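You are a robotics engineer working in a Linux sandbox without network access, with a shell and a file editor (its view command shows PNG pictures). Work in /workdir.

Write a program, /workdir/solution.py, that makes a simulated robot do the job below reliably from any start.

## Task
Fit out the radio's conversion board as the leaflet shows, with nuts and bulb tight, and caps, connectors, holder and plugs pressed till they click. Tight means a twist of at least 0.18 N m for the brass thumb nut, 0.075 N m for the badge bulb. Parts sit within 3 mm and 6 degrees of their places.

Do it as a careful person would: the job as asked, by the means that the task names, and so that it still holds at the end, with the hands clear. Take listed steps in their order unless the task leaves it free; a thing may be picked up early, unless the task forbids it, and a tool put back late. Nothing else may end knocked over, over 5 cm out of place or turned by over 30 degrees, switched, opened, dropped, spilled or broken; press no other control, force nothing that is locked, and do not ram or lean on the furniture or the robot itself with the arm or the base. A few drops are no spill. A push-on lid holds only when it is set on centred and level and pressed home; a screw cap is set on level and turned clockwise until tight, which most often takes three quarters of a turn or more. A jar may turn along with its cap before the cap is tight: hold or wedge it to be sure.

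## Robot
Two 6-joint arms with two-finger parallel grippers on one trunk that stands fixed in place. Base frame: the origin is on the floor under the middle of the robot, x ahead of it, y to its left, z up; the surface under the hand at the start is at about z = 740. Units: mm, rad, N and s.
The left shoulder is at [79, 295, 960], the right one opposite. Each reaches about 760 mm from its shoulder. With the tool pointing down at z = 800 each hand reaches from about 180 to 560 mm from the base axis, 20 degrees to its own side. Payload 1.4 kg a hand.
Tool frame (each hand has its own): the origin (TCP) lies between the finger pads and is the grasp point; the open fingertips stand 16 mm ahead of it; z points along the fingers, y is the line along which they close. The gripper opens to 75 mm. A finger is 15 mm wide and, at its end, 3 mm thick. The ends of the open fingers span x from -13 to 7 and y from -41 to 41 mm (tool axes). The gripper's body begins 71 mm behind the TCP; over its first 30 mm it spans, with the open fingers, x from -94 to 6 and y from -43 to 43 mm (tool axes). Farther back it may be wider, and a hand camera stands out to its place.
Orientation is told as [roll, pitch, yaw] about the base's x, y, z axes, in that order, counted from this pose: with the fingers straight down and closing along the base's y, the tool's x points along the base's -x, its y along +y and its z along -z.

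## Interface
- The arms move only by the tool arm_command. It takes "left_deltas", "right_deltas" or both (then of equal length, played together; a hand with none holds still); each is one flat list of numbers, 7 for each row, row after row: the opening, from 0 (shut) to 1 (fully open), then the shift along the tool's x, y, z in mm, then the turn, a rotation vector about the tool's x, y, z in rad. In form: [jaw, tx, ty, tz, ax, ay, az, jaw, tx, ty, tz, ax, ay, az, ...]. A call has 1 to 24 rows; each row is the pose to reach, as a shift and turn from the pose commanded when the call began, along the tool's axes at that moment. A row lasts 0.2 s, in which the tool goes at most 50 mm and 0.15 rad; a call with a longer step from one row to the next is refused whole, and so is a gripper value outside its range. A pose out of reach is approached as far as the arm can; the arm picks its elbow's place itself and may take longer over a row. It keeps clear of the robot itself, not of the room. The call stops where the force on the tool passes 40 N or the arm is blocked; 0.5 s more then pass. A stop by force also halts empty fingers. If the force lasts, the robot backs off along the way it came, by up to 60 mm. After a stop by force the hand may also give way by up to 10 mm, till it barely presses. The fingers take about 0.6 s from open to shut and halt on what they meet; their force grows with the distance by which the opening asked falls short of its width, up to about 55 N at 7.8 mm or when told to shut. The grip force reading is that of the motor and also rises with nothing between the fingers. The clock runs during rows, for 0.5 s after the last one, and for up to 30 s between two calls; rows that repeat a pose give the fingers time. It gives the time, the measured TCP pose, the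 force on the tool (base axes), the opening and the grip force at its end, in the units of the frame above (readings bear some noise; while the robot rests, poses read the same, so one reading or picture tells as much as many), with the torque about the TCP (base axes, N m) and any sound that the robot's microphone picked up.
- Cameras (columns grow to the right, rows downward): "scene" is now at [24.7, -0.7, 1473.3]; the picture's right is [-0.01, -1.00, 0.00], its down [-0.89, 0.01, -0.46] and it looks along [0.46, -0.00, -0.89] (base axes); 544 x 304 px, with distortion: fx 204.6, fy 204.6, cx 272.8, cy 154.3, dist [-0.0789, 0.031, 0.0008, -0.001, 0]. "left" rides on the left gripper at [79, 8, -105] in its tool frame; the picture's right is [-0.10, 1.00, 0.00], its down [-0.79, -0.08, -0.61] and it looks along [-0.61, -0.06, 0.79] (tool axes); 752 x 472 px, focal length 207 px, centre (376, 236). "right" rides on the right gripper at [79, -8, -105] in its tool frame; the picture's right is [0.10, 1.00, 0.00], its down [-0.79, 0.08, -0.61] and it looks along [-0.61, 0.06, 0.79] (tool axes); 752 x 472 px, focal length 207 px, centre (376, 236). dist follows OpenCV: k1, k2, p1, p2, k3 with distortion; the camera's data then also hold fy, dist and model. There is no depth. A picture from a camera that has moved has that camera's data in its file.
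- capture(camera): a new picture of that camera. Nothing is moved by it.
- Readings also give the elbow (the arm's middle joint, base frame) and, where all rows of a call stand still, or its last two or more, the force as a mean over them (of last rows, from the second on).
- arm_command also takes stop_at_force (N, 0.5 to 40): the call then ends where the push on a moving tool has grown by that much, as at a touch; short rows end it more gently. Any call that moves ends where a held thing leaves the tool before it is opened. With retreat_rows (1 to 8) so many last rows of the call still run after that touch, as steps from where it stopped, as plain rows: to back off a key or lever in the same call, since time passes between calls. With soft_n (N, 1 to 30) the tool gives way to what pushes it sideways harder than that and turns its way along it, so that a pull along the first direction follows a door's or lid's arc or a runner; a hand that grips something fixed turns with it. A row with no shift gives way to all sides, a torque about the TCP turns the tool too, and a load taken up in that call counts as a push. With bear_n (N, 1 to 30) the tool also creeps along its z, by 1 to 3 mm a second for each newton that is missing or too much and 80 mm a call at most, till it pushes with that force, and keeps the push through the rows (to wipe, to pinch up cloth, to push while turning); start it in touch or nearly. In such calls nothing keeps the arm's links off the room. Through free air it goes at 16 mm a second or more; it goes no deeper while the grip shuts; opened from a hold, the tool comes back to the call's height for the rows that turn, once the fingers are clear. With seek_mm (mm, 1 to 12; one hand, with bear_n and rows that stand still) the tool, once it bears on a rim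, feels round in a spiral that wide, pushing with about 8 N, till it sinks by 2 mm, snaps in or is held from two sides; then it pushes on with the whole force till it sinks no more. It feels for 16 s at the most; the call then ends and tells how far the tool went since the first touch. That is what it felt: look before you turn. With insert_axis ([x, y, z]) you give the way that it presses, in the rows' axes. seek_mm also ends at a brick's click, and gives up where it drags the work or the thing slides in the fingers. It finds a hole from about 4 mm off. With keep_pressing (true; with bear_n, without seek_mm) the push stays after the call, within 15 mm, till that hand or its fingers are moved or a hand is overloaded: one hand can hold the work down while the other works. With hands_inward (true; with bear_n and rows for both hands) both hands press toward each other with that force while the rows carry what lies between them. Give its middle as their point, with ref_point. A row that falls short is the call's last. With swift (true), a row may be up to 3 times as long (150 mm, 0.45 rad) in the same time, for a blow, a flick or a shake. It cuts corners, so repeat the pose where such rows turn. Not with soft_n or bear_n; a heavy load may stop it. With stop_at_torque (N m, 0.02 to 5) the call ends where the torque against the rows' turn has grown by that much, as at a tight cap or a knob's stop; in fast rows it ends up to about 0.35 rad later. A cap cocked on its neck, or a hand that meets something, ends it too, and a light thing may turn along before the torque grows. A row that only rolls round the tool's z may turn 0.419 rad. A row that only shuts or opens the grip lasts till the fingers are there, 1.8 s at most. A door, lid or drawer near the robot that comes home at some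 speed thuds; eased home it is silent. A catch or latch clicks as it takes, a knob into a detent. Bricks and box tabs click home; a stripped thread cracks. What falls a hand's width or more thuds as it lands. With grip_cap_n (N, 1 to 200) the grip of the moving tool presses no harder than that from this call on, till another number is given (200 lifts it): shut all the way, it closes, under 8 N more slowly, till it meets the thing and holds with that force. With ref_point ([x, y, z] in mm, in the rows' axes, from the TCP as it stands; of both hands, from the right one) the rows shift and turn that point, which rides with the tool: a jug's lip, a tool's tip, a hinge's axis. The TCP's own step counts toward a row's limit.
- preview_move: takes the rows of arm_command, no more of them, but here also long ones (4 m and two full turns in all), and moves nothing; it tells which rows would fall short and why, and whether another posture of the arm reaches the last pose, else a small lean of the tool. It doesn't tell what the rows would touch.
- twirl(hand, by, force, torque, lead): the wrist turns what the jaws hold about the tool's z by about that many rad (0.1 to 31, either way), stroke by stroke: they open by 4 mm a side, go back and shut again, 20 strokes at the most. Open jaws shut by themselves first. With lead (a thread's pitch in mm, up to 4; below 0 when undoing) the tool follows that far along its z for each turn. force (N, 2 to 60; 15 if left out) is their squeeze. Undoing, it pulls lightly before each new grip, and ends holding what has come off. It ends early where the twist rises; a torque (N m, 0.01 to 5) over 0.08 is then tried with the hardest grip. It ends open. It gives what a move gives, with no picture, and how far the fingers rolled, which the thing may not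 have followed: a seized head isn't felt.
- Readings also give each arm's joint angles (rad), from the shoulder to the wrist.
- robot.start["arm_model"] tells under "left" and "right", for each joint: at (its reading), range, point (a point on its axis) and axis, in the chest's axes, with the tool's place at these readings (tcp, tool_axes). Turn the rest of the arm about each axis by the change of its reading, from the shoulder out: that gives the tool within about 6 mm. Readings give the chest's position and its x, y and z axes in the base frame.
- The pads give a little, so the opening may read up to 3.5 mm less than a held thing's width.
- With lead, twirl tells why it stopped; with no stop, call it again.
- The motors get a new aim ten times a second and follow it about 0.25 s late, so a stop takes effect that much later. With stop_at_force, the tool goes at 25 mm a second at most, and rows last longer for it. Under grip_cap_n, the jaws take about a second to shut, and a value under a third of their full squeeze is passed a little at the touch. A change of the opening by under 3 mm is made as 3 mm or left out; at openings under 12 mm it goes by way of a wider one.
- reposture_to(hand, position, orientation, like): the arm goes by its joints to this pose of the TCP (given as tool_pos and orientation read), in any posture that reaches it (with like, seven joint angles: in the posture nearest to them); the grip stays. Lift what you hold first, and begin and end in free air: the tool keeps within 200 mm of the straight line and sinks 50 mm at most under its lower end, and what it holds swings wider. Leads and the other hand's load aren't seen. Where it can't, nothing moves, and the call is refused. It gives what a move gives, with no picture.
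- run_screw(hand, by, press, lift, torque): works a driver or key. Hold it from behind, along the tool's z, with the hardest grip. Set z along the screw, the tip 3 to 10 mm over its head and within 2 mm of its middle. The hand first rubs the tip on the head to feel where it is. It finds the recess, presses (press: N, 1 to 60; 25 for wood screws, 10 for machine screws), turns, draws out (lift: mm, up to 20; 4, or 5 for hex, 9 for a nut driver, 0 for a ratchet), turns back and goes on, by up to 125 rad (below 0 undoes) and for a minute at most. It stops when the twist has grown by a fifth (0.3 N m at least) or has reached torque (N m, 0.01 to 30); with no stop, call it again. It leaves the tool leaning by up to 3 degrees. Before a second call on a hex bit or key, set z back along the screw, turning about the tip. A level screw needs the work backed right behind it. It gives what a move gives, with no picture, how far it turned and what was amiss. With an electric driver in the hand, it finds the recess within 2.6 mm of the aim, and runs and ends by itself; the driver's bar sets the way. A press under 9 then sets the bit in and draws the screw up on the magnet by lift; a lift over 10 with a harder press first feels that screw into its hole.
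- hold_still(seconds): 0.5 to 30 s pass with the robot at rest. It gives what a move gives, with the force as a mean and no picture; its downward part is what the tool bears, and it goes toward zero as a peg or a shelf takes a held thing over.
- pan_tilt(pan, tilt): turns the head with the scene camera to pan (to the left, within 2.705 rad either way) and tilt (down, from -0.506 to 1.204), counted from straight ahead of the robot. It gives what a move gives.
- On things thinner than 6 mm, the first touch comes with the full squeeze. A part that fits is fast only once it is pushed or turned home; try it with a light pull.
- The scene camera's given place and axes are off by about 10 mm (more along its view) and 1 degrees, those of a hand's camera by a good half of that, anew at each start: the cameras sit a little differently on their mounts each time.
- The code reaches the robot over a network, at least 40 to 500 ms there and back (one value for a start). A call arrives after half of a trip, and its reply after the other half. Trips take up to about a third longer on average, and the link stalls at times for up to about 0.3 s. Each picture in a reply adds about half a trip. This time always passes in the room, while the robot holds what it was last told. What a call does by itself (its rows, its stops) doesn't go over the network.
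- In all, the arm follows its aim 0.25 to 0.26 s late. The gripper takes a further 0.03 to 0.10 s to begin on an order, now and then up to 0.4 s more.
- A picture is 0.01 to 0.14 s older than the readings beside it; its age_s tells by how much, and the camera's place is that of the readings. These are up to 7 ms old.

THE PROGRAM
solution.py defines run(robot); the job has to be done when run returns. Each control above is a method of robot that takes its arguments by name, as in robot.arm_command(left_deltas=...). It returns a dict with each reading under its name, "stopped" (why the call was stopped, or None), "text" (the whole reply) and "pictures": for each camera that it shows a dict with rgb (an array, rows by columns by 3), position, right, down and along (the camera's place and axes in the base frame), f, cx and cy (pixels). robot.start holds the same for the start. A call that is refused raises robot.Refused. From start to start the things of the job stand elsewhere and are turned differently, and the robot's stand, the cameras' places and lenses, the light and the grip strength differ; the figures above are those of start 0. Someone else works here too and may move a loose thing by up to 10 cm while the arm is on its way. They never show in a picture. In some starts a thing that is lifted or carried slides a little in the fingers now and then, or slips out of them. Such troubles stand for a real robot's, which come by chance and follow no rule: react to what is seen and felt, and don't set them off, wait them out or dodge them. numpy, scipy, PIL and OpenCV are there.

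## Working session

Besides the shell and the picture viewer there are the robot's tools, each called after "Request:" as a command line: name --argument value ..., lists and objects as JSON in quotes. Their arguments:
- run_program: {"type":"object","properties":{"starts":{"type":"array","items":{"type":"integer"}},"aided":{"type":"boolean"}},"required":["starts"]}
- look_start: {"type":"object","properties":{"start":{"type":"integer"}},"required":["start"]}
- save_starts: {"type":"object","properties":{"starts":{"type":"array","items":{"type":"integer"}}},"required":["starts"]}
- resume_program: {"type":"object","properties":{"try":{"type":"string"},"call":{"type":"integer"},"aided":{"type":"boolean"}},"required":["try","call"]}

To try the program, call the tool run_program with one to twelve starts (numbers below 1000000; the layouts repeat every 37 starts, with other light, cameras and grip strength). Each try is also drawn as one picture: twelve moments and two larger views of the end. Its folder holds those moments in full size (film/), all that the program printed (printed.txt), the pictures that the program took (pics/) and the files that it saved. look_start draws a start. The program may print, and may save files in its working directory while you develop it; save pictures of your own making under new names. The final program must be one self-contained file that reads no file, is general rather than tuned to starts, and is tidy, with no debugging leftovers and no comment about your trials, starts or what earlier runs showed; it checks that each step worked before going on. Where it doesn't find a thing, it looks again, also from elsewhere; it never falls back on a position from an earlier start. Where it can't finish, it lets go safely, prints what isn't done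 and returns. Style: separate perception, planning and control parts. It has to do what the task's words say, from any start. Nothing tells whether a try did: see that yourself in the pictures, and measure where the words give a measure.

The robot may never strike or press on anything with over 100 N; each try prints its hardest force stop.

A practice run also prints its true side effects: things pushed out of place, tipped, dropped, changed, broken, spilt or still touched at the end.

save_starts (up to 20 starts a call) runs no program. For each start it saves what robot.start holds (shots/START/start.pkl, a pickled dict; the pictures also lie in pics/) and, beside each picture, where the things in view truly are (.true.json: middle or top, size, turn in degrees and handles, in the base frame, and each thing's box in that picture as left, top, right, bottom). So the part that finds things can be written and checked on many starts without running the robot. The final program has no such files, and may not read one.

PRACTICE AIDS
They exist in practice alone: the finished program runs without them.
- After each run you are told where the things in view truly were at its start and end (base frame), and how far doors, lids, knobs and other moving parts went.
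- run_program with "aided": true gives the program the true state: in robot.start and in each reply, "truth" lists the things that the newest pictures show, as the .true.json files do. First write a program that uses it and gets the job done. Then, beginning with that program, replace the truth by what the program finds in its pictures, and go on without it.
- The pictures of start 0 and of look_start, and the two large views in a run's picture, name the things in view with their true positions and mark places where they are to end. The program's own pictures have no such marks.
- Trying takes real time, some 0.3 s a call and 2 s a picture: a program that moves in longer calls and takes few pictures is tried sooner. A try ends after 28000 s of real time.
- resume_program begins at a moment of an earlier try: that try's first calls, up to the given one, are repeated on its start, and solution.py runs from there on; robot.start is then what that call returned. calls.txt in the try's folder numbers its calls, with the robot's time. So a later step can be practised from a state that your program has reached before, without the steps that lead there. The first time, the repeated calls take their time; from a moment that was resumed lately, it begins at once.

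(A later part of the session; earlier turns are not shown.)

```bash
cd /workdir && cat src/d_vision.py
```

```text
# ======================================================================================
# Perception: reading pictures
# ======================================================================================

def log_colour(rgb):
    return np.log(np.asarray(rgb, "f4") + 20)


class View:
    """A picture, white-balanced on the mat, and the pose of its camera."""

    def __init__(self, picture, camera):
        self.camera, self.dist = camera, picture.get("dist")
        self.f = np.array([picture["f"], picture.get("fy", picture["f"])])
        self.centre = np.array([picture["cx"], picture["cy"]])
        rgb = picture["rgb"].astype("f4")
        self.size = np.array(rgb.shape[1::-1])
        r, g, b = (coarse := rgb[::4, ::4].reshape(-1, 3)).T
        teal = coarse[(g > 1.15 * r) & (b > 1.15 * r) & (abs(b - g) < 0.25 * g) & (g > 45)]
        if len(teal) > 200:
            rgb *= MAT / np.median(teal, axis=0)
        self.log = log_colour(rgb)

    @property
    def eye(self):
        return self.camera[:3, 3]

    def project(self, points):
        p = (points - self.eye) @ self.camera[:3, :3]
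        xy = p[..., :2] / np.maximum(p[..., 2:], 1e-3)
        if self.dist is not None:
            r2 = np.minimum((xy ** 2).sum(-1, keepdims=True), 4)
            xy = xy * (1 + self.dist[0] * r2 + self.dist[1] * r2 ** 2)
        return self.centre + self.f * xy

    def rays(self, uv):
        xy = (uv - self.centre) / self.f
        return unit(np.concatenate([xy, np.ones_like(xy[..., :1])], -1) @ self.camera[:3, :3].T)

    def on_level(self, uv, z):
        rays = self.rays(uv)
        return self.eye + rays * (z - self.eye[2]) / np.minimum(rays[..., 2:], -1e-3)

    def shows(self, uv, margin=4):
        return ((uv > margin) & (uv < self.size - margin)).all(-1)

    def sample(self, uv):
        u, v = np.moveaxis(uv - 0.5, -1, 0).astype("f4")
        return cv2.remap(self.log, u, v, cv2.INTER_LINEAR, borderMode=cv2.BORDER_REPLICATE)

    def pixel_size(self, point):
        return max((point - self.eye) @ self.camera[:3, 2], 20) / self.f[0]


def cast(eye, rays, bodies):
    """Range, colour and index of the body (-1 for the mat) that each ray meets first."""
    depth = np.full(len(rays), np.inf)
    colour, which = np.tile(np.array(MAT, float), (len(rays), 1)), np.full(len(rays), -1)
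    for index, (solids, M) in enumerate(bodies):
        origin, local = (eye - M[:3, 3]) @ M[:3, :3], rays @ M[:3, :3]
        middles = np.array([s.middle for s in solids]) - origin
        outside = (middles ** 2).sum(1) - [s.radius ** 2 for s in solids]
        near = middles @ local.T > np.where(outside > 0, np.sqrt(abs(outside)), -np.inf)[:, None]
        for k in np.flatnonzero(near.any(1)):
            solid, i = solids[k], np.flatnonzero(near[k])
            t, normals = solid.hit(origin, local[i])
            first = t < depth[i]
            i = i[first]
            depth[i], which[i] = t[first], index
            colour[i] = solid.looks(rays[i], normals[first] @ M[:3, :3].T)
    return depth, colour, which


class Edges:
    """Points on the visible edges of bodies[0], and how well the picture matches the
    expected change of colour across each at shifts of up to `reach` pixels. Shadows upset
    the colours: a change of the right shape but another colour counts by `leniency`."""
    HALF = 7
    TAPER = np.hanning(2 * HALF + 3)[2:-2] ** 0.5

    def __init__(self, view, bodies, reach, leniency=0.0):
        self.view, self.leniency, self.count = view, leniency, 0
        points, along = self._visible_points(bodies)
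        if not len(points):
            return
        uv = view.project(points)
        tangent = unit(view.project(points + 0.1 * along) - uv)
        normal = tangent[:, ::-1] * (1, -1)
        rays = view.rays(self._across(uv, normal, self.HALF))
        colours = cast(view.eye, rays.reshape(-1, 3), bodies)[1].reshape(rays.shape)
        expected = np.diff(log_colour(ndimage.gaussian_filter1d(colours, 1.3, 1, mode="nearest")),
                           axis=1) * self.TAPER[:, None]
        plain = norm(expected[:, self.HALF - 2:self.HALF + 1], axis=(1, 2)) > 0.045
        self.points, self.uv, self.normal = points[plain], uv[plain], normal[plain]
        self.contrast = norm(expected[plain], axis=(1, 2))
        self.count, self.shifts = len(self.uv), np.arange(-int(2 * reach), int(2 * reach) + 1) / 2
        if self.count:
            self._match(expected[plain], tangent[plain])

    def _visible_points(self, bodies):
        view, (solids, M) = self.view, bodies[0]
        eye = apply(inv(M), view.eye)
        dots = [d for s in solids if s.sharp
                for d in s.outline(eye, 2.8 * view.pixel_size(apply(M, s.middle)))]
        if not dots:
            return [], []
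        points = apply(M, np.vstack([d[0] for d in dots]))
        along = np.vstack([d[1] for d in dots]) @ M[:3, :3].T
        sight = points - view.eye
        seen = view.shows(view.project(points))
        seen[seen] = cast(view.eye, unit(sight[seen]), bodies)[0] > norm(sight[seen], axis=1) - 0.7
        return points[seen], along[seen]

    @staticmethod
    def _across(uv, normal, half):
        return uv[:, None] + (np.arange(-half, half)[:, None] + 0.5) / 2 * normal[:, None]

    def _match(self, expected, tangent):
        line = self._across(self.uv, self.normal, self.HALF + len(self.shifts) // 2)
        seen = np.diff(sum(self.view.sample(line + a * tangent[:, None]) for a in (-1, 0, 1)) / 3, axis=1)
        windows = np.lib.stride_tricks.sliding_window_view(seen, 2 * self.HALF - 1, axis=1)
        size = self.contrast[:, None]
        shape = np.linalg.svd(expected, full_matrices=False)[0][:, :, 0] * self.TAPER
        self.response = np.maximum(np.einsum("nsck,nkc->ns", windows, expected * self.TAPER[:, None]) / size,
                                   self.leniency * norm(np.einsum("nsck,nk->nsc", windows, shape), axis=2))
        energy = np.einsum("nsck,nsck,k->ns", windows, windows, self.TAPER ** 2)
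        self.likeness = self.response / np.sqrt(energy + ((0.25 - 0.15 * self.leniency) * size) ** 2 + 0.03 ** 2)

    def peaks(self, near, width):
        """For each point the best match close to the shift `near`: its shift and quality."""
        r, rows = self.response, np.arange(self.count)
        quality = np.zeros_like(r)
        quality[:, 1:-1] = self.likeness[:, 1:-1] ** 2 * (r[:, 1:-1] >= np.maximum(r[:, :-2], r[:, 2:]))
        k = (quality * np.exp(-0.5 * ((self.shifts - near[:, None]) / width) ** 2)).argmax(1)
        k = k.clip(1, len(self.shifts) - 2)
        a, b, c = (r[rows, k + i] for i in (-1, 0, 1))
        return (self.shifts[k] + 0.25 * np.clip((a - c) / np.minimum(a - 2 * b + c, -1e-6), -1, 1),
                quality[rows, k])

    def best_shift(self):
        """The shifts of all points under the best slide and turn of the whole outline."""
        reach = self.shifts[-1]
        step = max(reach / 12, 0.75)
        votes = ndimage.gaussian_filter1d(self.likeness ** 3, 1.6 * step, axis=1)
        line = np.arange(-reach, reach + 0.1, step)
        slides = np.stack(np.meshgrid(line, line), -1).reshape(-1, 2) @ self.normal.T
        arm = self.uv - self.uv.mean(0)
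        turn = arm[:, 0] * self.normal[:, 1] - arm[:, 1] * self.normal[:, 0]
        trials = np.vstack([slides + turn * a * min(2 * step / (abs(turn).max() + 1), 0.1)
                            for a in (0, -1, 1, -2, 2, -3, 3)])
        k = np.clip(np.round(2 * (trials + reach)).astype(int), 0, len(self.shifts) - 1)
        return trials[votes[np.arange(self.count), k].sum(1).argmax()]

    def share(self, good):
        """The share of good points; faint ones count less, the direction that has the fewest more."""
        plain = np.minimum(self.contrast, 0.35)
        weights = plain[:, None] * ((self.normal @ rot("z", np.arange(12) * 15 * DEG)[:, :2, 0].T) ** 2 + 1e-3)
        return (good @ plain / plain.sum() + (good @ weights / weights.sum(0)).min()) / 2

    def jacobian(self, centre):
        """Shift of each point in pixels for a twist of the body about `centre`."""
        R = self.view.camera[:3, :3]
        p = (self.points - self.view.eye) @ R
        pull = np.c_[self.normal, -(self.normal * p[:, :2]).sum(1) / p[:, 2]] * self.view.f[0] / p[:, 2:]
        return np.c_[pull @ R.T, np.cross(self.points - centre, pull @ R.T)]


@dataclass
class Fit:
    """The outcome of fitting a model to a picture, as a twist from where it was expected."""
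    move: np.ndarray
    H: np.ndarray
    g: np.ndarray
    count: int
    share: float        # of the edge points that were found
    surprise: float     # the squared size of the move, in spreads


def search_reach(view, centre, size, spread):
    """How many pixels the edges of a body of that size may lie from where they are expected."""
    doubt = np.sqrt(np.trace(spread[:3, :3]) / 2 + np.trace(spread[3:, 3:]) * size ** 2 / 4)
    return max(2.5 * doubt / view.pixel_size(centre), 2.5)


def fit_model(view, moving, fixed, centre, spread, reach, move=np.zeros(6), leniency=0.0):
    """Fits moving[0] under the prior `spread` of its twist; the other bodies only hide it."""
    prior = inv(spread)
    for rounds_left in range(6, -1, -1):
        step = twist(move, centre)
        edges = Edges(view, [(s, step @ M) for s, M in moving] + fixed, reach, leniency)
        if edges.count < 8:
            return None
        J, before = edges.jacobian(apply(step, centre)), move
        shift = edges.best_shift() if reach > 4.5 else np.zeros(edges.count)
        for width in np.geomspace(reach / 2.2, max(reach / 12, 0.5), 8):
            found, quality = edges.peaks(shift, 1.5 * width)
            weight = quality / (1 + ((found - shift) / width) ** 2) ** 2 / 0.5 ** 2
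            H, g = J.T @ (J * weight[:, None]), J.T @ (weight * (found + J @ before))
            move = np.linalg.solve(H + prior, g)
            shift = J @ (move - before)
        good = (quality > 0.35) & (abs(found - shift) < 0.9)
        if not rounds_left or reach <= 2.5 and (abs(shift).max() < 0.7 or good.mean() < 0.25):
            return Fit(move, H, g, edges.count, edges.share(good), move @ prior @ move)
        reach = max(reach / 2.5, 2.5)


def picture_noise(view, thing):
    """What a fit cannot tell for flaws of model and picture: a twist about the middle."""
    pixel, sight = view.pixel_size(thing.middle), thing.middle - view.eye
    angle = 0.3 * pixel / thing.kind.radius
    noise = np.diag([(0.15 * pixel) ** 2] * 3 + [angle ** 2] * 3)
    noise[:3, :3] += np.outer(sight, sight) * (angle * (3 if thing.held else 1)) ** 2
    return noise


def plan_view(view, z, cell=4.0):
    """The picture laid out on the level z: log colours and the (x, y) of each cell."""
    xy = np.stack(np.meshgrid(np.arange(120, 900, cell), np.arange(-520, 560, cell), indexing="ij"), -1)
    uv = view.project(np.dstack([xy, np.full(xy.shape[:2], z)]))
    return view.sample(uv) * view.shows(uv, 0)[..., None], xy


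def find_outline(view, z, evidence, template, yaws):
    """The level pose at which template(x, y) agrees best with evidence(red, green, blue)."""
    plan, xy = plan_view(view, z)
    field = np.pad(evidence(*np.moveaxis(plan, -1, 0)).astype("f4"), 60)
    cells = np.stack(np.meshgrid(*[np.arange(-60, 61) * 4.0] * 2, indexing="ij"), -1)
    best = -np.inf, None
    for R in rot("z", yaws):
        pattern = template(*np.moveaxis(cells @ R[:2, :2], -1, 0)).astype("f4")
        score = cv2.matchTemplate(field, pattern / abs(pattern).sum(), cv2.TM_CCORR)
        at = np.unravel_index(score.argmax(), score.shape)
        if score[at] > best[0]:
            best = score[at], pose(R, (*xy[at], TABLE))
    return best


def brown(r, g, b):
    """1 for the colour of the board, -1 for that of the mat."""
    return 1.0 * ((r - g > 0.12) & (r - g < 0.5) & (g - b > 0.25)) - (g - r > 0.08)


def rough_move(view, M, spread):
    """Of the twists within `spread`, the one after which the rim of a board at M runs best
    between brown and mat. Each round draws from the best of the round before."""
    ticks, ones = np.linspace(-0.9, 0.9, 12), np.ones(12)
    rim = np.vstack([np.c_[ticks, ones], np.c_[ticks, -ones], np.c_[ones, ticks], np.c_[-ones, ticks]])
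    points = np.array([[np.c_[rim * (BOARD.high[:2] + way * by), np.full(len(rim), 10)] for by in (12, 22, 40)]
                       for way in (-1, 1)]) - BOARD.middle
    evidence = np.pad(brown(*np.moveaxis(view.log, -1, 0)), 1)
    dice, mean, scatter = np.random.default_rng(0), np.zeros(6), 2.5 * spread
    for draws in (4000, 1000, 1000, 1000, 1000):
        moves = dice.multivariate_normal(mean, scatter, draws)
        moved = pose(Rotation.from_rotvec(moves[:, 3:]).as_matrix() @ M[:3, :3], moves[:, :3] + apply(M, BOARD.middle))
        u, v = np.clip(view.project(apply(moved, points.reshape(-1, 3))) + 1, 0, view.size + 1).astype(int).T
        inner, outer = evidence[v, u].reshape(2, -1, draws)
        score = ((inner > 0) & (outer < 0)).mean(0) - 0.5 * (inner < 0).mean(0)
        best = moves[np.argsort(0.003 * (moves @ inv(spread) * moves).sum(1) - score)[:30]]
        mean, scatter = best[:10].mean(0), np.cov(best.T) + 0.003 * spread
    return mean


def find_board(view):
    """The board by its brown face on the mat, turned so that the white seat is in its place."""
    def face(x, y):
        beyond = np.maximum(abs(x) - 130, abs(y) - 95)
        return 1.0 * (beyond < 0) - 2.0 * ((beyond > 0) & (beyond < 20))

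    score, M = find_outline(view, TABLE + BOARD_TOP, brown, face, np.arange(0, 180, 3) * DEG)
    around = np.mgrid[-20:21:4, -20:21:4, 27:28].reshape(3, -1).T + (*SEAT_AT, 0)
    ways = [M, M @ pose(rot("z", np.pi))]
    return score, max(ways, key=lambda W: view.sample(view.project(apply(W, around))[None])[..., 2].mean())


def find_leaflet(view):
    """The leaflet by the pale strip along its foot."""
    def pale(r, g, b):
        return 1.0 * ((r > g - 0.03) & (g - b < 0.25) & (b > log_colour(100))) - (g - r > 0.08)

    def foot(x, y):
        beyond = np.maximum(-x, abs(y) - 215)
        return 1.0 * ((beyond < 0) & (x < 40)) - 1.5 * ((beyond > 0) & (beyond < 20) & (x < 30))

    return find_outline(view, TABLE, pale, foot, np.arange(-16, 17, 2) * DEG)


def mismatch(log, colour):
    """How unlike a colour each pixel is, from 0 to 1; shading counts for little."""
    expected = log_colour(colour)
    d = log - expected
    vivid = np.ptp(expected, axis=-1)
    hue = ((d[..., 0] - d[..., 1]) ** 2 + (d[..., 2] - d[..., 1]) ** 2) / (0.13 + 0.3 * vivid) ** 2
    light = np.maximum(abs(d.mean(-1) + 0.12) - 0.4, 0) ** 2 / 0.25 ** 2
    return np.minimum(hue + light, 1)


def unlike_mat(log):
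    return np.minimum(mismatch(log, MAT), mismatch(log, SHADED_MAT))


def silhouette(view, bodies, grow):
    """The pixels that the bodies cover, and `grow` more all round."""
    mask = np.zeros(view.size[::-1], "u1")
    for solids, M in bodies:
        for solid in solids:
            corners = apply(M, solid.corners)
            ahead = (corners - view.eye) @ view.camera[:3, 2]
            corners += np.outer(np.maximum(8 - ahead, 0), view.camera[:3, 2])
            if solid.bulky and ahead.max() > 8:
                outline = cv2.convexHull((8 * view.project(corners) - 4).astype("i4"))
                cv2.fillConvexPoly(mask, outline, 1, shift=3)
    return cv2.dilate(mask, np.ones((2 * grow + 1,) * 2, "u1")) > 0


def blind_spot(view):
    """The pixels that the carriages of the camera's own fingers and its wrist may cover."""
    rear = [(solids[-1:], M) for solids, M in gripper_bodies(view.arm.pose, view.arm.gap)]
    return np.maximum.accumulate(silhouette(view, rear, 16))


def blobs(mask):
    """The pixel centres of each patch of a mask."""
    mask = cv2.morphologyEx(mask.astype("u1"), cv2.MORPH_CLOSE, np.ones((3, 3), "u1"))
    labels, _ = ndimage.label(ndimage.binary_opening(mask, np.ones((2, 2))), np.ones((3, 3)))
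    for n, (rows, columns) in enumerate(ndimage.find_objects(labels), 1):
        v, u = np.nonzero(labels[rows, columns] == n)
        if len(u) >= 12:
            yield np.c_[u + columns.start, v + rows.start] + 0.5


def half_of(blob):
    """The pixels of one end of a patch."""
    centred = blob - blob.mean(0)
    return blob[centred @ np.linalg.eigh(centred.T @ centred)[1][:, 1] > 0]


def guess_poses(view, kind, blob, hidden, floor):
    """Resting poses whose silhouettes overlap the blob, as (overlap, pose), the best first."""
    centre = blob.mean(0)
    spot = view.on_level(centre, floor + min(kind.high - kind.low) / 2)
    spread = view.project(spot + kind.radius * np.vstack([np.eye(3), -np.eye(3)])) - centre
    half = 1.15 * norm(spread, axis=0) / np.sqrt(2) + 1
    cell = np.maximum(half / 15, 0.7)
    uv = centre + np.mgrid[-15:16, -15:16].reshape(2, -1).T * cell
    rays, area = view.rays(uv), len(blob) / cell.prod()
    field = np.zeros(hidden.shape, "f4")
    field[blob[:, 1].astype(int), blob[:, 0].astype(int)] = 1
    shape = [s for s in kind.solids if s.bulky and s.sharp]
    guesses = []
    for rank, rest in enumerate(kind.rests):
        turns = kind.turns if abs(rest[2, 2]) > 0.7 else 1
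        for n, yaw in enumerate(np.arange(0, 360 / turns, 15) if turns else [0]):
            R = rot("z", yaw * DEG) @ rest
            M = kind.resting(R, spot[:2], floor)
            covered = uv[cast(view.eye, rays, [(shape, M)])[2] == 0]
            if n == 0 and not 0.25 < area / (len(covered) + 1) < 3:
                break
            z = apply(M, kind.middle)[2]
            slide = view.on_level(centre, z) - view.on_level(covered.mean(0), z)
            u, v = np.clip(covered + centre - covered.mean(0), 0, view.size - 1).astype(int).T
            common = field[v, u].sum()
            overlap = common / (area + len(covered) - 0.7 * hidden[v, u].sum() - common)
            guesses.append((overlap - 0.06 * (rank > 0), shifted(M, slide)))
    return sorted(guesses, key=lambda guess: -guess[0])


def shading_error(view, thing_body, others, points):
    """What is left between picture and model around the points, once the brightness of the
    body and of its ground are matched."""
    uv = view.project(points)
    low, high = uv.min(0) - 2, uv.max(0) + 2
    cell = max((high - low).max() / 70, 0.5)
    grid = np.dstack(np.meshgrid(*[np.arange(a, b, cell) for a, b in zip(low, high)]))
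    _, colour, which = cast(view.eye, view.rays(grid).reshape(-1, 3), [thing_body] + others)
    blur = (0.7 / cell, 0.7 / cell, 0)
    inside = ndimage.gaussian_filter((which == 0).reshape(grid.shape[:2] + (1,)).astype("f4"), blur)
    left = view.sample(grid) - log_colour(ndimage.gaussian_filter(colour.reshape(grid.shape[:2] + (3,)), blur))
    ramp = (grid - grid.mean((0, 1))) / (high - low)
    terms = np.dstack([inside, 1 - inside, ramp * (1 - inside)]).reshape(-1, 4)
    left = left.reshape(-1, 3)
    left = left - terms @ np.linalg.lstsq(terms, left, rcond=None)[0]
    return np.minimum(((left - 0.6 * left.mean(1, keepdims=True)) ** 2).sum(1), 0.1).mean()
```

```bash
cd /workdir && cat src/e_scene.py && cat dev/c28.py && cat dev/c24.py
```

```text
class Scene:
    """Everything that is known about the bench, kept up to date from the hand cameras."""
    CELL = 5.0
    CELLS = np.stack(np.meshgrid(np.arange(130, 850, CELL), np.arange(-720, 720, CELL), indexing="ij"), -1)

    def __init__(self, start):
        self.belief = Belief()
        self.arms = {name: Arm(self.belief, name, start) for name in ("left", "right")}
        self.board, self.leaflet = Thing(self.belief, BOARD), Thing(self.belief, LEAFLET)
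        self.parts, self.board_missed = [], False
        self.mat = np.zeros(self.CELLS.shape[:2], bool)

    @property
    def things(self):
        return [t for t in (self.board, self.leaflet, *self.parts) if t.known]

    def last_seen(self, kind):
        """The pose in which the only thing of its kind was last seen; at worst the board's."""
        return max([self.board] + [t for t in self.parts if t.kind is kind],
                   key=lambda t: (t.kind is kind, t.known)).pose

    @property
    def cord_root(self):
        """Where the cord leaves the power supply, and the direction in which it does."""
        supply = self.last_seen(SUPPLY)
        return apply(supply, CORD_ROOT), -supply[:3, 0]

    def loose(self, kind):
        return [t for t in self.parts if t.kind is kind and t.loose]

    def tally(self, kind):
        return sum(t.kind is kind for t in self.things)

    def missing(self):
        return [kind for kind in LOOSE_KINDS if self.tally(kind) < kind.count]

    def surplus(self):
        """Loose things of a kind of which too many are known, the least well seen first."""
        for thing in sorted(self.parts, key=lambda t: -t.grain):
            if thing.loose and self.tally(thing.kind) > thing.kind.count:
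                yield thing

    def spare(self, kind):
        """A thing of that kind that stands for nothing yet."""
        thing = next((t for t in self.parts if t.kind is kind and not t.known), None)
        if thing is None:
            thing = Thing(self.belief, kind)
            self.parts.append(thing)
        return thing

    def overview(self, picture):
        """Places board and leaflet roughly from the head camera; tells whether both were seen."""
        view = View(picture, camera_pose(picture))
        (board_score, board), (leaflet_score, leaflet) = find_board(view), find_leaflet(view)
        self.board_missed = not (board_score > 0.5 and leaflet_score > 0.35)
        if not self.board_missed:
            self.board.put(self._as_before(board), [15, 15, 0.05, 1e-4, 1e-4, 2.5 * DEG])
            self.leaflet.put(leaflet, [7, 12, 0.05, 1e-4, 1e-4, 2 * DEG], self.board)
            self.leaflet.hand_to(None)
        return not self.board_missed

    def _as_before(self, M):
        """Of the two ways round of the board's outline, the one in which the board was known."""
        turned = self.board.known and M[:3, 0] @ self.board.pose[:3, 0] < 0
        return M @ pose(rot("z", np.pi * turned))

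    def view_from(self, arm, picture):
        view = View(picture, arm.pose @ arm.mount)
        view.arm = arm
        return view

    def bodies_around(self, view, but=()):
        """The grippers and all things in the picture, bar some."""
        bodies = [b for arm in self.arms.values() if arm not in but
                  for b in gripper_bodies(arm.pose, arm.gap)]
        return bodies + [t.body for t in self.things if t not in but and self.in_view(view, t)]

    @staticmethod
    def in_view(view, thing):
        middle = thing.middle
        return view.shows(view.project(middle), -thing.kind.radius / view.pixel_size(middle))

    def footprint(self, kind, M, margin):
        """The cells of the mat under a thing at M and within a margin round it."""
        local = apply(inv(M), np.dstack([self.CELLS, np.full(self.mat.shape, apply(M, kind.middle)[2])]))
        return np.maximum(kind.low - local, local - kind.high).max(-1) < margin

    def on_board(self, points):
        return (abs(apply(inv(self.board.pose), points)) < BOARD.high)[..., :2].all(-1)

    def off_lane(self, points):
        """How far points on the mat are from where the cord will lie."""
        return CORD_LANE.distance(apply(inv(self.board.pose), points[..., :2] @ np.eye(2, 3) + (TABLE + 30) * UP))

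    def floor_under(self, point):
        return TABLE + BOARD_TOP * self.on_board(point)

    # ---- following what is known

    def measure(self, view, thing, slack=np.zeros(6), axes=np.eye(3), reach=16):
        """Fits a thing that may have moved by `slack` to the picture. Gives the fit and a
        function that adopts it, or None where too little of the thing shows."""
        if not self.in_view(view, thing):
            return None, None
        middle, noise, both = thing.middle, picture_noise(view, thing), np.kron(np.eye(2), axes)
        A = adjoint(pose(p=-middle)) @ (thing.jacobian() - view.arm.jacobian(camera=True))
        spread = self.belief.spread(A) + noise + both @ np.diag(np.square(slack)) @ both.T
        family = [thing] + [t for t in self.things if t.rides_on(thing)]
        others = self.bodies_around(view, family + [view.arm] * (thing.kind is OPEN_FINGERS))
        doubt = search_reach(view, middle, thing.kind.radius, spread)
        move = rough_move(view, thing.pose, spread) if thing is self.board and doubt > 1.5 * reach else np.zeros(6)
        reach = min(doubt, reach)
        fit = fit_model(view, [t.body for t in family], others, middle, spread, reach, move, 0.8)
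        if fit and fit.share < 0.72 and reach < 10 and thing.kind in (BOARD, AMP) and not thing.held:
            wide = fit_model(view, [t.body for t in family], others, middle, 9 * spread, 10, move, 0.8)
            fit = wide if wide and wide.share > fit.share + 0.03 else fit

        def adopt():
            thing.loosen(slack, axes)
            self.belief.update(A, fit.H, fit.g, noise)
            view.camera = view.arm.pose @ view.arm.mount
            return True

        return (fit, adopt) if fit and fit.count >= min(0.5 * thing.kind.radius + 6, 100) else (None, None)

    def track(self, view, thing, slack=0.0, share=0.5, surprise=50, level=True, **search):
        """True if the thing is about where it was believed, False if not, None if unseen."""
        slacks = np.repeat([slack, min(slack / thing.kind.radius, 15 * DEG)], 3)
        fit, adopt = self.measure(view, thing, slacks * ((1, 1, 0, 0, 0, 1) if level else 1), **search)
        return fit and bool(fit.share > share and fit.surprise < surprise) and adopt()

    def track_propped(self, view, thing):
        """Follows a part that may rest on something, tilted."""
        return self.track(view, thing, 2 + thing.kind.radius / 20, 0.62, 10, level=False)

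    def track_board(self, view):
        """Follows the board, and searches the whole picture where it is not found."""
        found = self.track(view, self.board, 0.15, 0.45, 20)
        if found is not None:
            found = bool(found or self.track(view, self.board, 2.5, 0.48) or self.track(view, self.board, 40, 0.6)
                         or self.track(view, self.board, 0.15, 0.3, 6))
            self.board_missed = not found
        return found

    def track_around(self, view, but):
        """Gets the camera's bearings from the board and the other things near by."""
        self.track_board(view)
        for thing in self.parts:
            if thing.loose and thing is not but and view.pixel_size(thing.middle) < 0.06 * thing.kind.radius + 0.4:
                self.track(view, thing, 0.3, 0.6, 16)

    def track_held(self, view, thing):
        """Follows a part in the fingers, which may be as it was, have slid down or have turned too."""
        closing = view.arm.pose[:3, 1]
        level = unit(np.cross(closing, UP))
        axes, best, adopt, points = np.c_[level, closing, np.cross(level, closing)], 0.45, None, 0
        noise = 1 / thing.kind.radius   # of a share, as small parts have few edge points
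        for aside, down, turn, handicap in ((0, 0, 0, 0), (0.6, 5, 0.7, 0.04 + noise), (1.5, 6, 6, 0.08 + 2.4 * noise)):
            fit, then = self.measure(view, thing, [aside, 0, down, 0, turn * DEG, 0], axes)
            if fit and fit.count > 0.7 * points:
                merit = fit.share - handicap - 0.1 * np.log(max(fit.surprise / 6, 1))
                points = max(points, fit.count)
                if merit > best:
                    best, adopt = merit, then
            if best > 0.68:
                break
        return adopt and adopt()

    def track_fingers(self, view):
        """The wide open fingers tell how the camera sits on its gripper."""
        fingers = self.spare(OPEN_FINGERS)
        fingers.put(view.arm.pose, np.full(6, 1e-4), view.arm)
        found = self.track(view, fingers, share=0.55)
        fingers.known = False
        return found

    # ---- finding what is not

    def survey(self, view, grain=1.9):
        """Follows, forgets and finds the loose things that show in pixels finer than `grain`."""
        self.track_board(view)
        self.track(view, self.leaflet, share=0.4)
        doubted = []
        for thing in sorted(self.parts, key=lambda t: -t.kind.radius):
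            if thing.loose and view.pixel_size(thing.middle) < grain:
                tracked, pixel = self.track(view, thing, 0.5), view.pixel_size(thing.middle)
                colours = self._colours_at(view, thing)
                if colours is not None and (not tracked or pixel < 0.8 * thing.grain):
                    doubted.append((thing, tracked or colours > 0.4 and pixel > 0.9 * thing.grain))
        for thing, _ in doubted:
            thing.known = False
        strange = unlike_mat(view.log)
        found = self._search(view, strange, grain)
        for thing, plausible in doubted:
            twin = next((f for f in found if overlap(f[:2], (thing.kind, thing.pose))), None)
            if twin is None:
                thing.known = bool(plausible)
            elif twin[0] is thing.kind and (view.pixel_size(thing.middle) < 1.1 * thing.grain or not plausible):
                self._settle(view, thing, twin[1])
                found = [f for f in found if f is not twin]
            elif plausible and view.pixel_size(thing.middle) > thing.grain:
                thing.known = True
                found = [f for f in found if f is not twin]
        for kind, M in found:
            self._settle(view, self.spare(kind), M)
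        self._chart_mat(view, strange)

    def _settle(self, view, thing, M):
        thing.put(M, at_rest(thing.kind, M, 20, 20 * DEG))
        thing.grain, thing.inspected = view.pixel_size(thing.middle), False
        thing.known = bool(self.track(view, thing, reach=5) or self.track_propped(view, thing))

    def shows_at(self, view, thing):
        """Whether both edges and colours tell that the thing is where it is supposed to be."""
        return (self._colours_at(view, thing) or 0) > 0.6 and self.track(view, thing, share=0.55)

    def cord_by(self, view, thing):
        """Whether the cord lies on a part, or where the fingers would catch it with the part."""
        areas = [block((0, 0), size, 0, thing.kind.high[2], CORD) for size in thing.kind.cord_free]
        zone = silhouette(view, [(areas, thing.pose)], 0)
        zone &= ~silhouette(view, [t.body for t in self.things if t.kind in (AMP, LEAFLET)], 4)
        return (mismatch(view.log[zone], CORD) < 0.4).sum() * view.pixel_size(thing.middle) ** 2 > 25

    def _colours_at(self, view, thing):
        """The share of the thing's place that shows its colours; None unless in plain sight."""
        own = silhouette(view, [thing.body], 0)
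        sight = norm(thing.middle - view.eye)
        nearer = [b for b in self.bodies_around(view, [thing, self.board, self.leaflet])
                  if norm(b[1][:3, 3] - view.eye) < sight + 20]
        seen = own & ~silhouette(view, nearer, 2) & ~blind_spot(view)
        if seen.sum() < max(0.75 * own.sum(), 25) or not view.shows(view.project(thing.middle), 15):
            return None
        return np.mean(np.min([mismatch(view.log[seen], c) for c in thing.kind.palette], axis=0) < 0.8)

    def _search(self, view, strange, grain):
        """Kinds and poses that explain the patches of colour which no known thing covers."""
        found, wanted = [], self.missing()
        at_large = [k for k in LOOSE_KINDS if self.tally(k) - len(self.loose(k)) < k.count]
        known = [(t.kind, t.pose) for t in self.parts if t.loose]
        bodies = self.bodies_around(view)
        slab = silhouette(view, [(BOARD.solids[:1], self.board.pose)], 2)
        fittings = [(BOARD.solids[1:], M) if solids is BOARD.solids else (solids, M) for solids, M in bodies]
        hidden = silhouette(view, fittings, 2) | blind_spot(view)
        strange = np.where(slab, np.minimum(strange, mismatch(view.log, MDF)), strange)
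        for palette in dict.fromkeys(kind.palette for kind in at_large):
            unlike = np.min([mismatch(view.log, colour) for colour in palette], axis=0)
            for tolerance in (0.9, 0.25):
                for blob in blobs((unlike < tolerance) & (unlike < strange) & ~hidden):
                    spot = view.on_level(blob.mean(0), TABLE + 10)
                    floor = self.floor_under(view.on_level(blob.mean(0), TABLE + BOARD_TOP + 6))
                    kinds = [k for k in at_large if k.palette == palette and (floor == TABLE or k in wanted)]
                    plain = view.pixel_size(spot) < grain and self._on_bench(spot) and view.shows(blob, 2).all()
                    match = plain and recognise(view, kinds, blob, hidden, floor, bodies)
                    twins = [k for k in kinds if k in wanted and k.count > 1]   # two may touch each other
                    if plain and not match and view.pixel_size(spot) < 1:
                        match = recognise(view, twins, half_of(blob), hidden, floor, bodies)
                    if match and not any(overlap(match, other) for other in found + known):
                        found.append(match)
                        bodies.append((match[0].solids, match[1]))
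                        hidden = hidden | silhouette(view, bodies[-1:], 2)
        return found

    def _on_bench(self, spot):
        x, y = spot[:2] - self.board.pose[:2, 3]
        return -290 < x < 250 and -545 < y < 480 and stretch_to(spot) < 745

    def _chart_mat(self, view, strange):
        points = np.dstack([self.CELLS, np.full(self.mat.shape, TABLE)])
        uv = view.project(points)
        seen = view.shows(uv) & (norm(points - view.eye, axis=-1) < 2 * (view.eye[2] - TABLE))
        u, v = uv[seen].astype(int).T
        bare = cv2.dilate(strange, np.ones((3, 3), "u1"))[v, u] < 0.95
        hidden = silhouette(view, self.bodies_around(view), 4) | blind_spot(view)
        self.mat[seen] = np.where(hidden[v, u], self.mat[seen], bare)


def recognise(view, kinds, blob, hidden, floor, others):
    """Tries the ways in which the kinds could make this blob; gives the best kind and pose."""
    tried, matches = [], []

    def attempt(kind, M, share):
        if any(k is kind and angle_between(kind, M, N) < 35 * DEG for k, N in tried):
            return
        tried.append((kind, M))
        middle, slack = apply(M, kind.middle), 2.5 + 0.06 * kind.radius
        spread = np.diag(np.square(np.maximum(at_rest(kind, M, slack, 12 * DEG), (0, 0, 1, DEG, DEG, 0))))
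        fit = fit_model(view, [(kind.solids, M)], others, middle, spread,
                        min(search_reach(view, middle, kind.radius, spread), 12))
        if fit and fit.count >= 14 and fit.share > share:
            matches.append((kind, twist(fit.move, middle) @ M, fit.share))

    def best():
        points = np.vstack([apply(M, kind.corners) for kind, M, _ in matches])
        return min(matches, key=lambda m: np.log(shading_error(view, (m[0].solids, m[1]), others, points)) - 0.8 * m[2])

    guesses = [(score, kind, M) for kind in kinds for score, M in guess_poses(view, kind, blob, hidden, floor)
               if not (on_pin(kind, M) and CAP in kinds)]   # end on, the two are too much alike
    guesses.sort(key=lambda guess: -guess[0])
    for score, kind, M in guesses:
        if score > max(0.45, guesses[0][0] - 0.17) and len(tried) < 8:
            attempt(kind, M, 0.48)
    if not matches:
        return None
    kind, M, _ = favourite = best()
    tried, matches = [(kind, M)], [favourite]
    outline = np.vstack([solid.corners for solid in kind.solids if solid.sharp])
    pivot = apply(M, (outline.min(0) + outline.max(0)) / 2)
    for turn in (np.pi, np.pi / 2, -np.pi / 2)[:3 if kind.radius < 16 else 1]:
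        attempt(kind, twist(np.r_[0, 0, 0, turn * UP], pivot) @ M, 0.36)
    M = best()[1]
    rest = settled(kind, M, floor)
    seen, middle = apply(M, kind.middle), apply(rest, kind.middle)
    return kind, shifted(rest, view.on_level(view.project(seen), middle[2]) - middle)


def overlap(a, b):
    """Whether two things, each a kind and a pose, lie in the same place."""
    def inside(kind, M, other, N):
        point = apply(inv(N) @ M, kind.middle)
        return ((point > other.low - 3) & (point < other.high + 3)).all()
    return inside(*a, *b) or inside(*b, *a)


def angle_between(kind, M, N):
    """The least turn that makes a thing at M look as it would at N."""
    R = M[:3, :3].T @ N[:3, :3]
    if not kind.turns:
        return np.arccos(np.clip(R[2, 2], -1, 1))
    same = rot("z", np.arange(kind.turns) * 2 * np.pi / kind.turns)
    return Rotation.from_matrix(R @ same).magnitude().min()


def on_pin(kind, M):
    return kind is PLUG and M[2, 2] > 0.15


def at_rest(kind, M, shift, turn):
    """The spread of a thing's pose that rests at about M; a plug on its pin may lean more or less."""
    rise, lean = (2.0, 9 * DEG) if on_pin(kind, M) else (0.2, 0.6 * DEG)
    return np.array([shift, shift, rise, lean, lean, turn])


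def settled(kind, M, floor=TABLE):
    """The resting pose next to M."""
    up = M[2, :3]
    rest = max((*kind.rests, UPRIGHT, UPSIDE_DOWN), key=lambda R: R[2, 2] * up[2] + norm(R[2, :2]) * norm(up[:2]))
    if not kind.turns and abs(rest[2, 2]) < 0.7:
        R = rot("z", np.arctan2(M[1, 2], M[0, 2])) @ rest
    else:
        k = abs(up).argmax()
        R = Rotation.align_vectors(UP, M[:3, k] * np.sign(up[k]))[0].as_matrix() @ M[:3, :3]
    return kind.resting(R, apply(M, kind.middle)[:2], floor)


from harness import *
import sv,glob
rows=[]
TAIL=[block((0,0),(22,22),39,56,CORD)]
for d in sorted(glob.glob('../runs/040_start*'))+sorted(glob.glob('../runs/039_start*')):
    run=d.split('/')[-1]; ns=sorted(int(f.split('/')[-1][:-4]) for f in glob.glob(f'{d}/st/*.pkl'))
    k0=0
    for n in ns[::2]:
        s=pickle.load(open(f'{d}/st/{n}.pkl','rb')); pl=[M for k,M,h in s['things'] if k=='plug' and not h and M[2,3]<756]
        if len(pl)!=1 or not (n<60 or n>400): continue
        M=pl[0]; v=View.__new__(View); v.camera,v.dist,v.f,v.centre,v.size=s['cam'],None,s['f'],s['c'],np.array([752,472])
        mid=apply(M,PLUG.middle)
        if v.pixel_size(mid)>1.9 or not v.shows(v.project(mid),15) or k0>14: continue
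        s,im,v=sv.load(run,n); others=[(pk.KN[k].solids,N) for k,N,h in s['things'] if k!='plug']+gripper_bodies(s['tool'],s['gap'])
        f=fit_model(v,[(PLUG.solids,M)],others,mid,np.diag(np.square([4,4,1,DEG,DEG,8*DEG])),6)
        if not f or f.share<0.6 or f.count<14: continue
        M=twist(f.move,mid)@M; k0+=1
        hidden=silhouette(v,[(BOARD.solids[1:],N) if so is BOARD.solids else (so,N) for so,N in others],2)|np.maximum.accumulate(silhouette(v,[(so[-1:],N) for so,N in gripper_bodies(s['tool'],s['gap'])],16))
        r=[]
        for N in (M,twist(np.r_[0,0,0,0,0,np.pi],mid)@M):
            z=silhouette(v,[(TAIL,N)],0); L=v.log[z]; red=L[:,0]-L[:,1]
            r+=[hidden[z].mean() if z.any() else 1,(mismatch(L,CORD)<0.6).sum(),(red>0.25).sum()]
        rows.append((v.pixel_size(mid),*r,run,n))
a=np.array([r[:7] for r in rows],float); print(len(a))
for lo,hi in((0,.6),(.6,1),(1,1.4),(1.4,1.9)):
    s=(a[:,0]>lo)&(a[:,0]<hi); o=s&(a[:,1]<0.3); o2=s&(a[:,4]<0.3)
    print(lo,hi,s.sum(),o.sum(),'mism',np.percentile(a[o,2],[0,3,10,50]),'red',np.percentile(a[o,3],[0,3,10,50]),'| flipped',np.percentile(a[o2,5],[50,90,100]),np.percentile(a[o2,6],[50,90,100]))
print([(r[7][4:],r[8],round(r[0],1),round(r[1],2)) for r in rows if r[1]<0.3 and r[3]<3])
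# black blobs in early pictures: with and without the plug's pitched rests
from harness import *
import sv,glob
out=[]
for st in map(int,sys.argv[1:]):
    run=f'040_start{st}'; ns=sorted(int(f.split('/')[-1][:-4]) for f in glob.glob(f'../runs/{run}/st/*.pkl'))
    final=sv.load(run,[n for n in ns if n<60][-1])[0]['things']
    for n in [n for n in ns if n<32]:
        s,im,v=sv.load(run,n); others=[(pk.KN[k].solids,M) for k,M,h in final if k not in('plug','cap','open fingers')]+gripper_bodies(s['tool'],s['gap'])
        hidden=silhouette(v,others,2)|np.maximum.accumulate(silhouette(v,[(so[-1:],M) for so,M in gripper_bodies(s['tool'],s['gap'])],16))
        un=mismatch(v.log,BLACK); sr=unlike_mat(v.log); B=[M for k,M,h in final if k=='board'][0]
        for blob in blobs((un<0.9)&(un<sr)&~hidden):
            spot=v.on_level(blob.mean(0),750); x,y=spot[:2]-B[:2,3]
            if v.pixel_size(spot)<1.9 and -290<x<250 and -545<y<480 and stretch_to(spot)<745 and v.shows(blob,2).all():
                r=[]
                for rests in ((ON_SIDE,),(ON_SIDE,*ON_PIN)):
                    PLUG.rests=rests; m=recognise(v,[PLUG,CAP],blob,hidden,TABLE,others); r.append(m and m[0].name+('^' if m[0] is PLUG and m[1][2,2]>0.1 else ''))
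                near=[k for k,M,h in final if norm(apply(M,pk.KN[k].middle)-spot)<18]
                out.append((near[0] if near else '-',*r))
import collections
for k,n in sorted(collections.Counter(out).items(),key=str): print(k,n)
```

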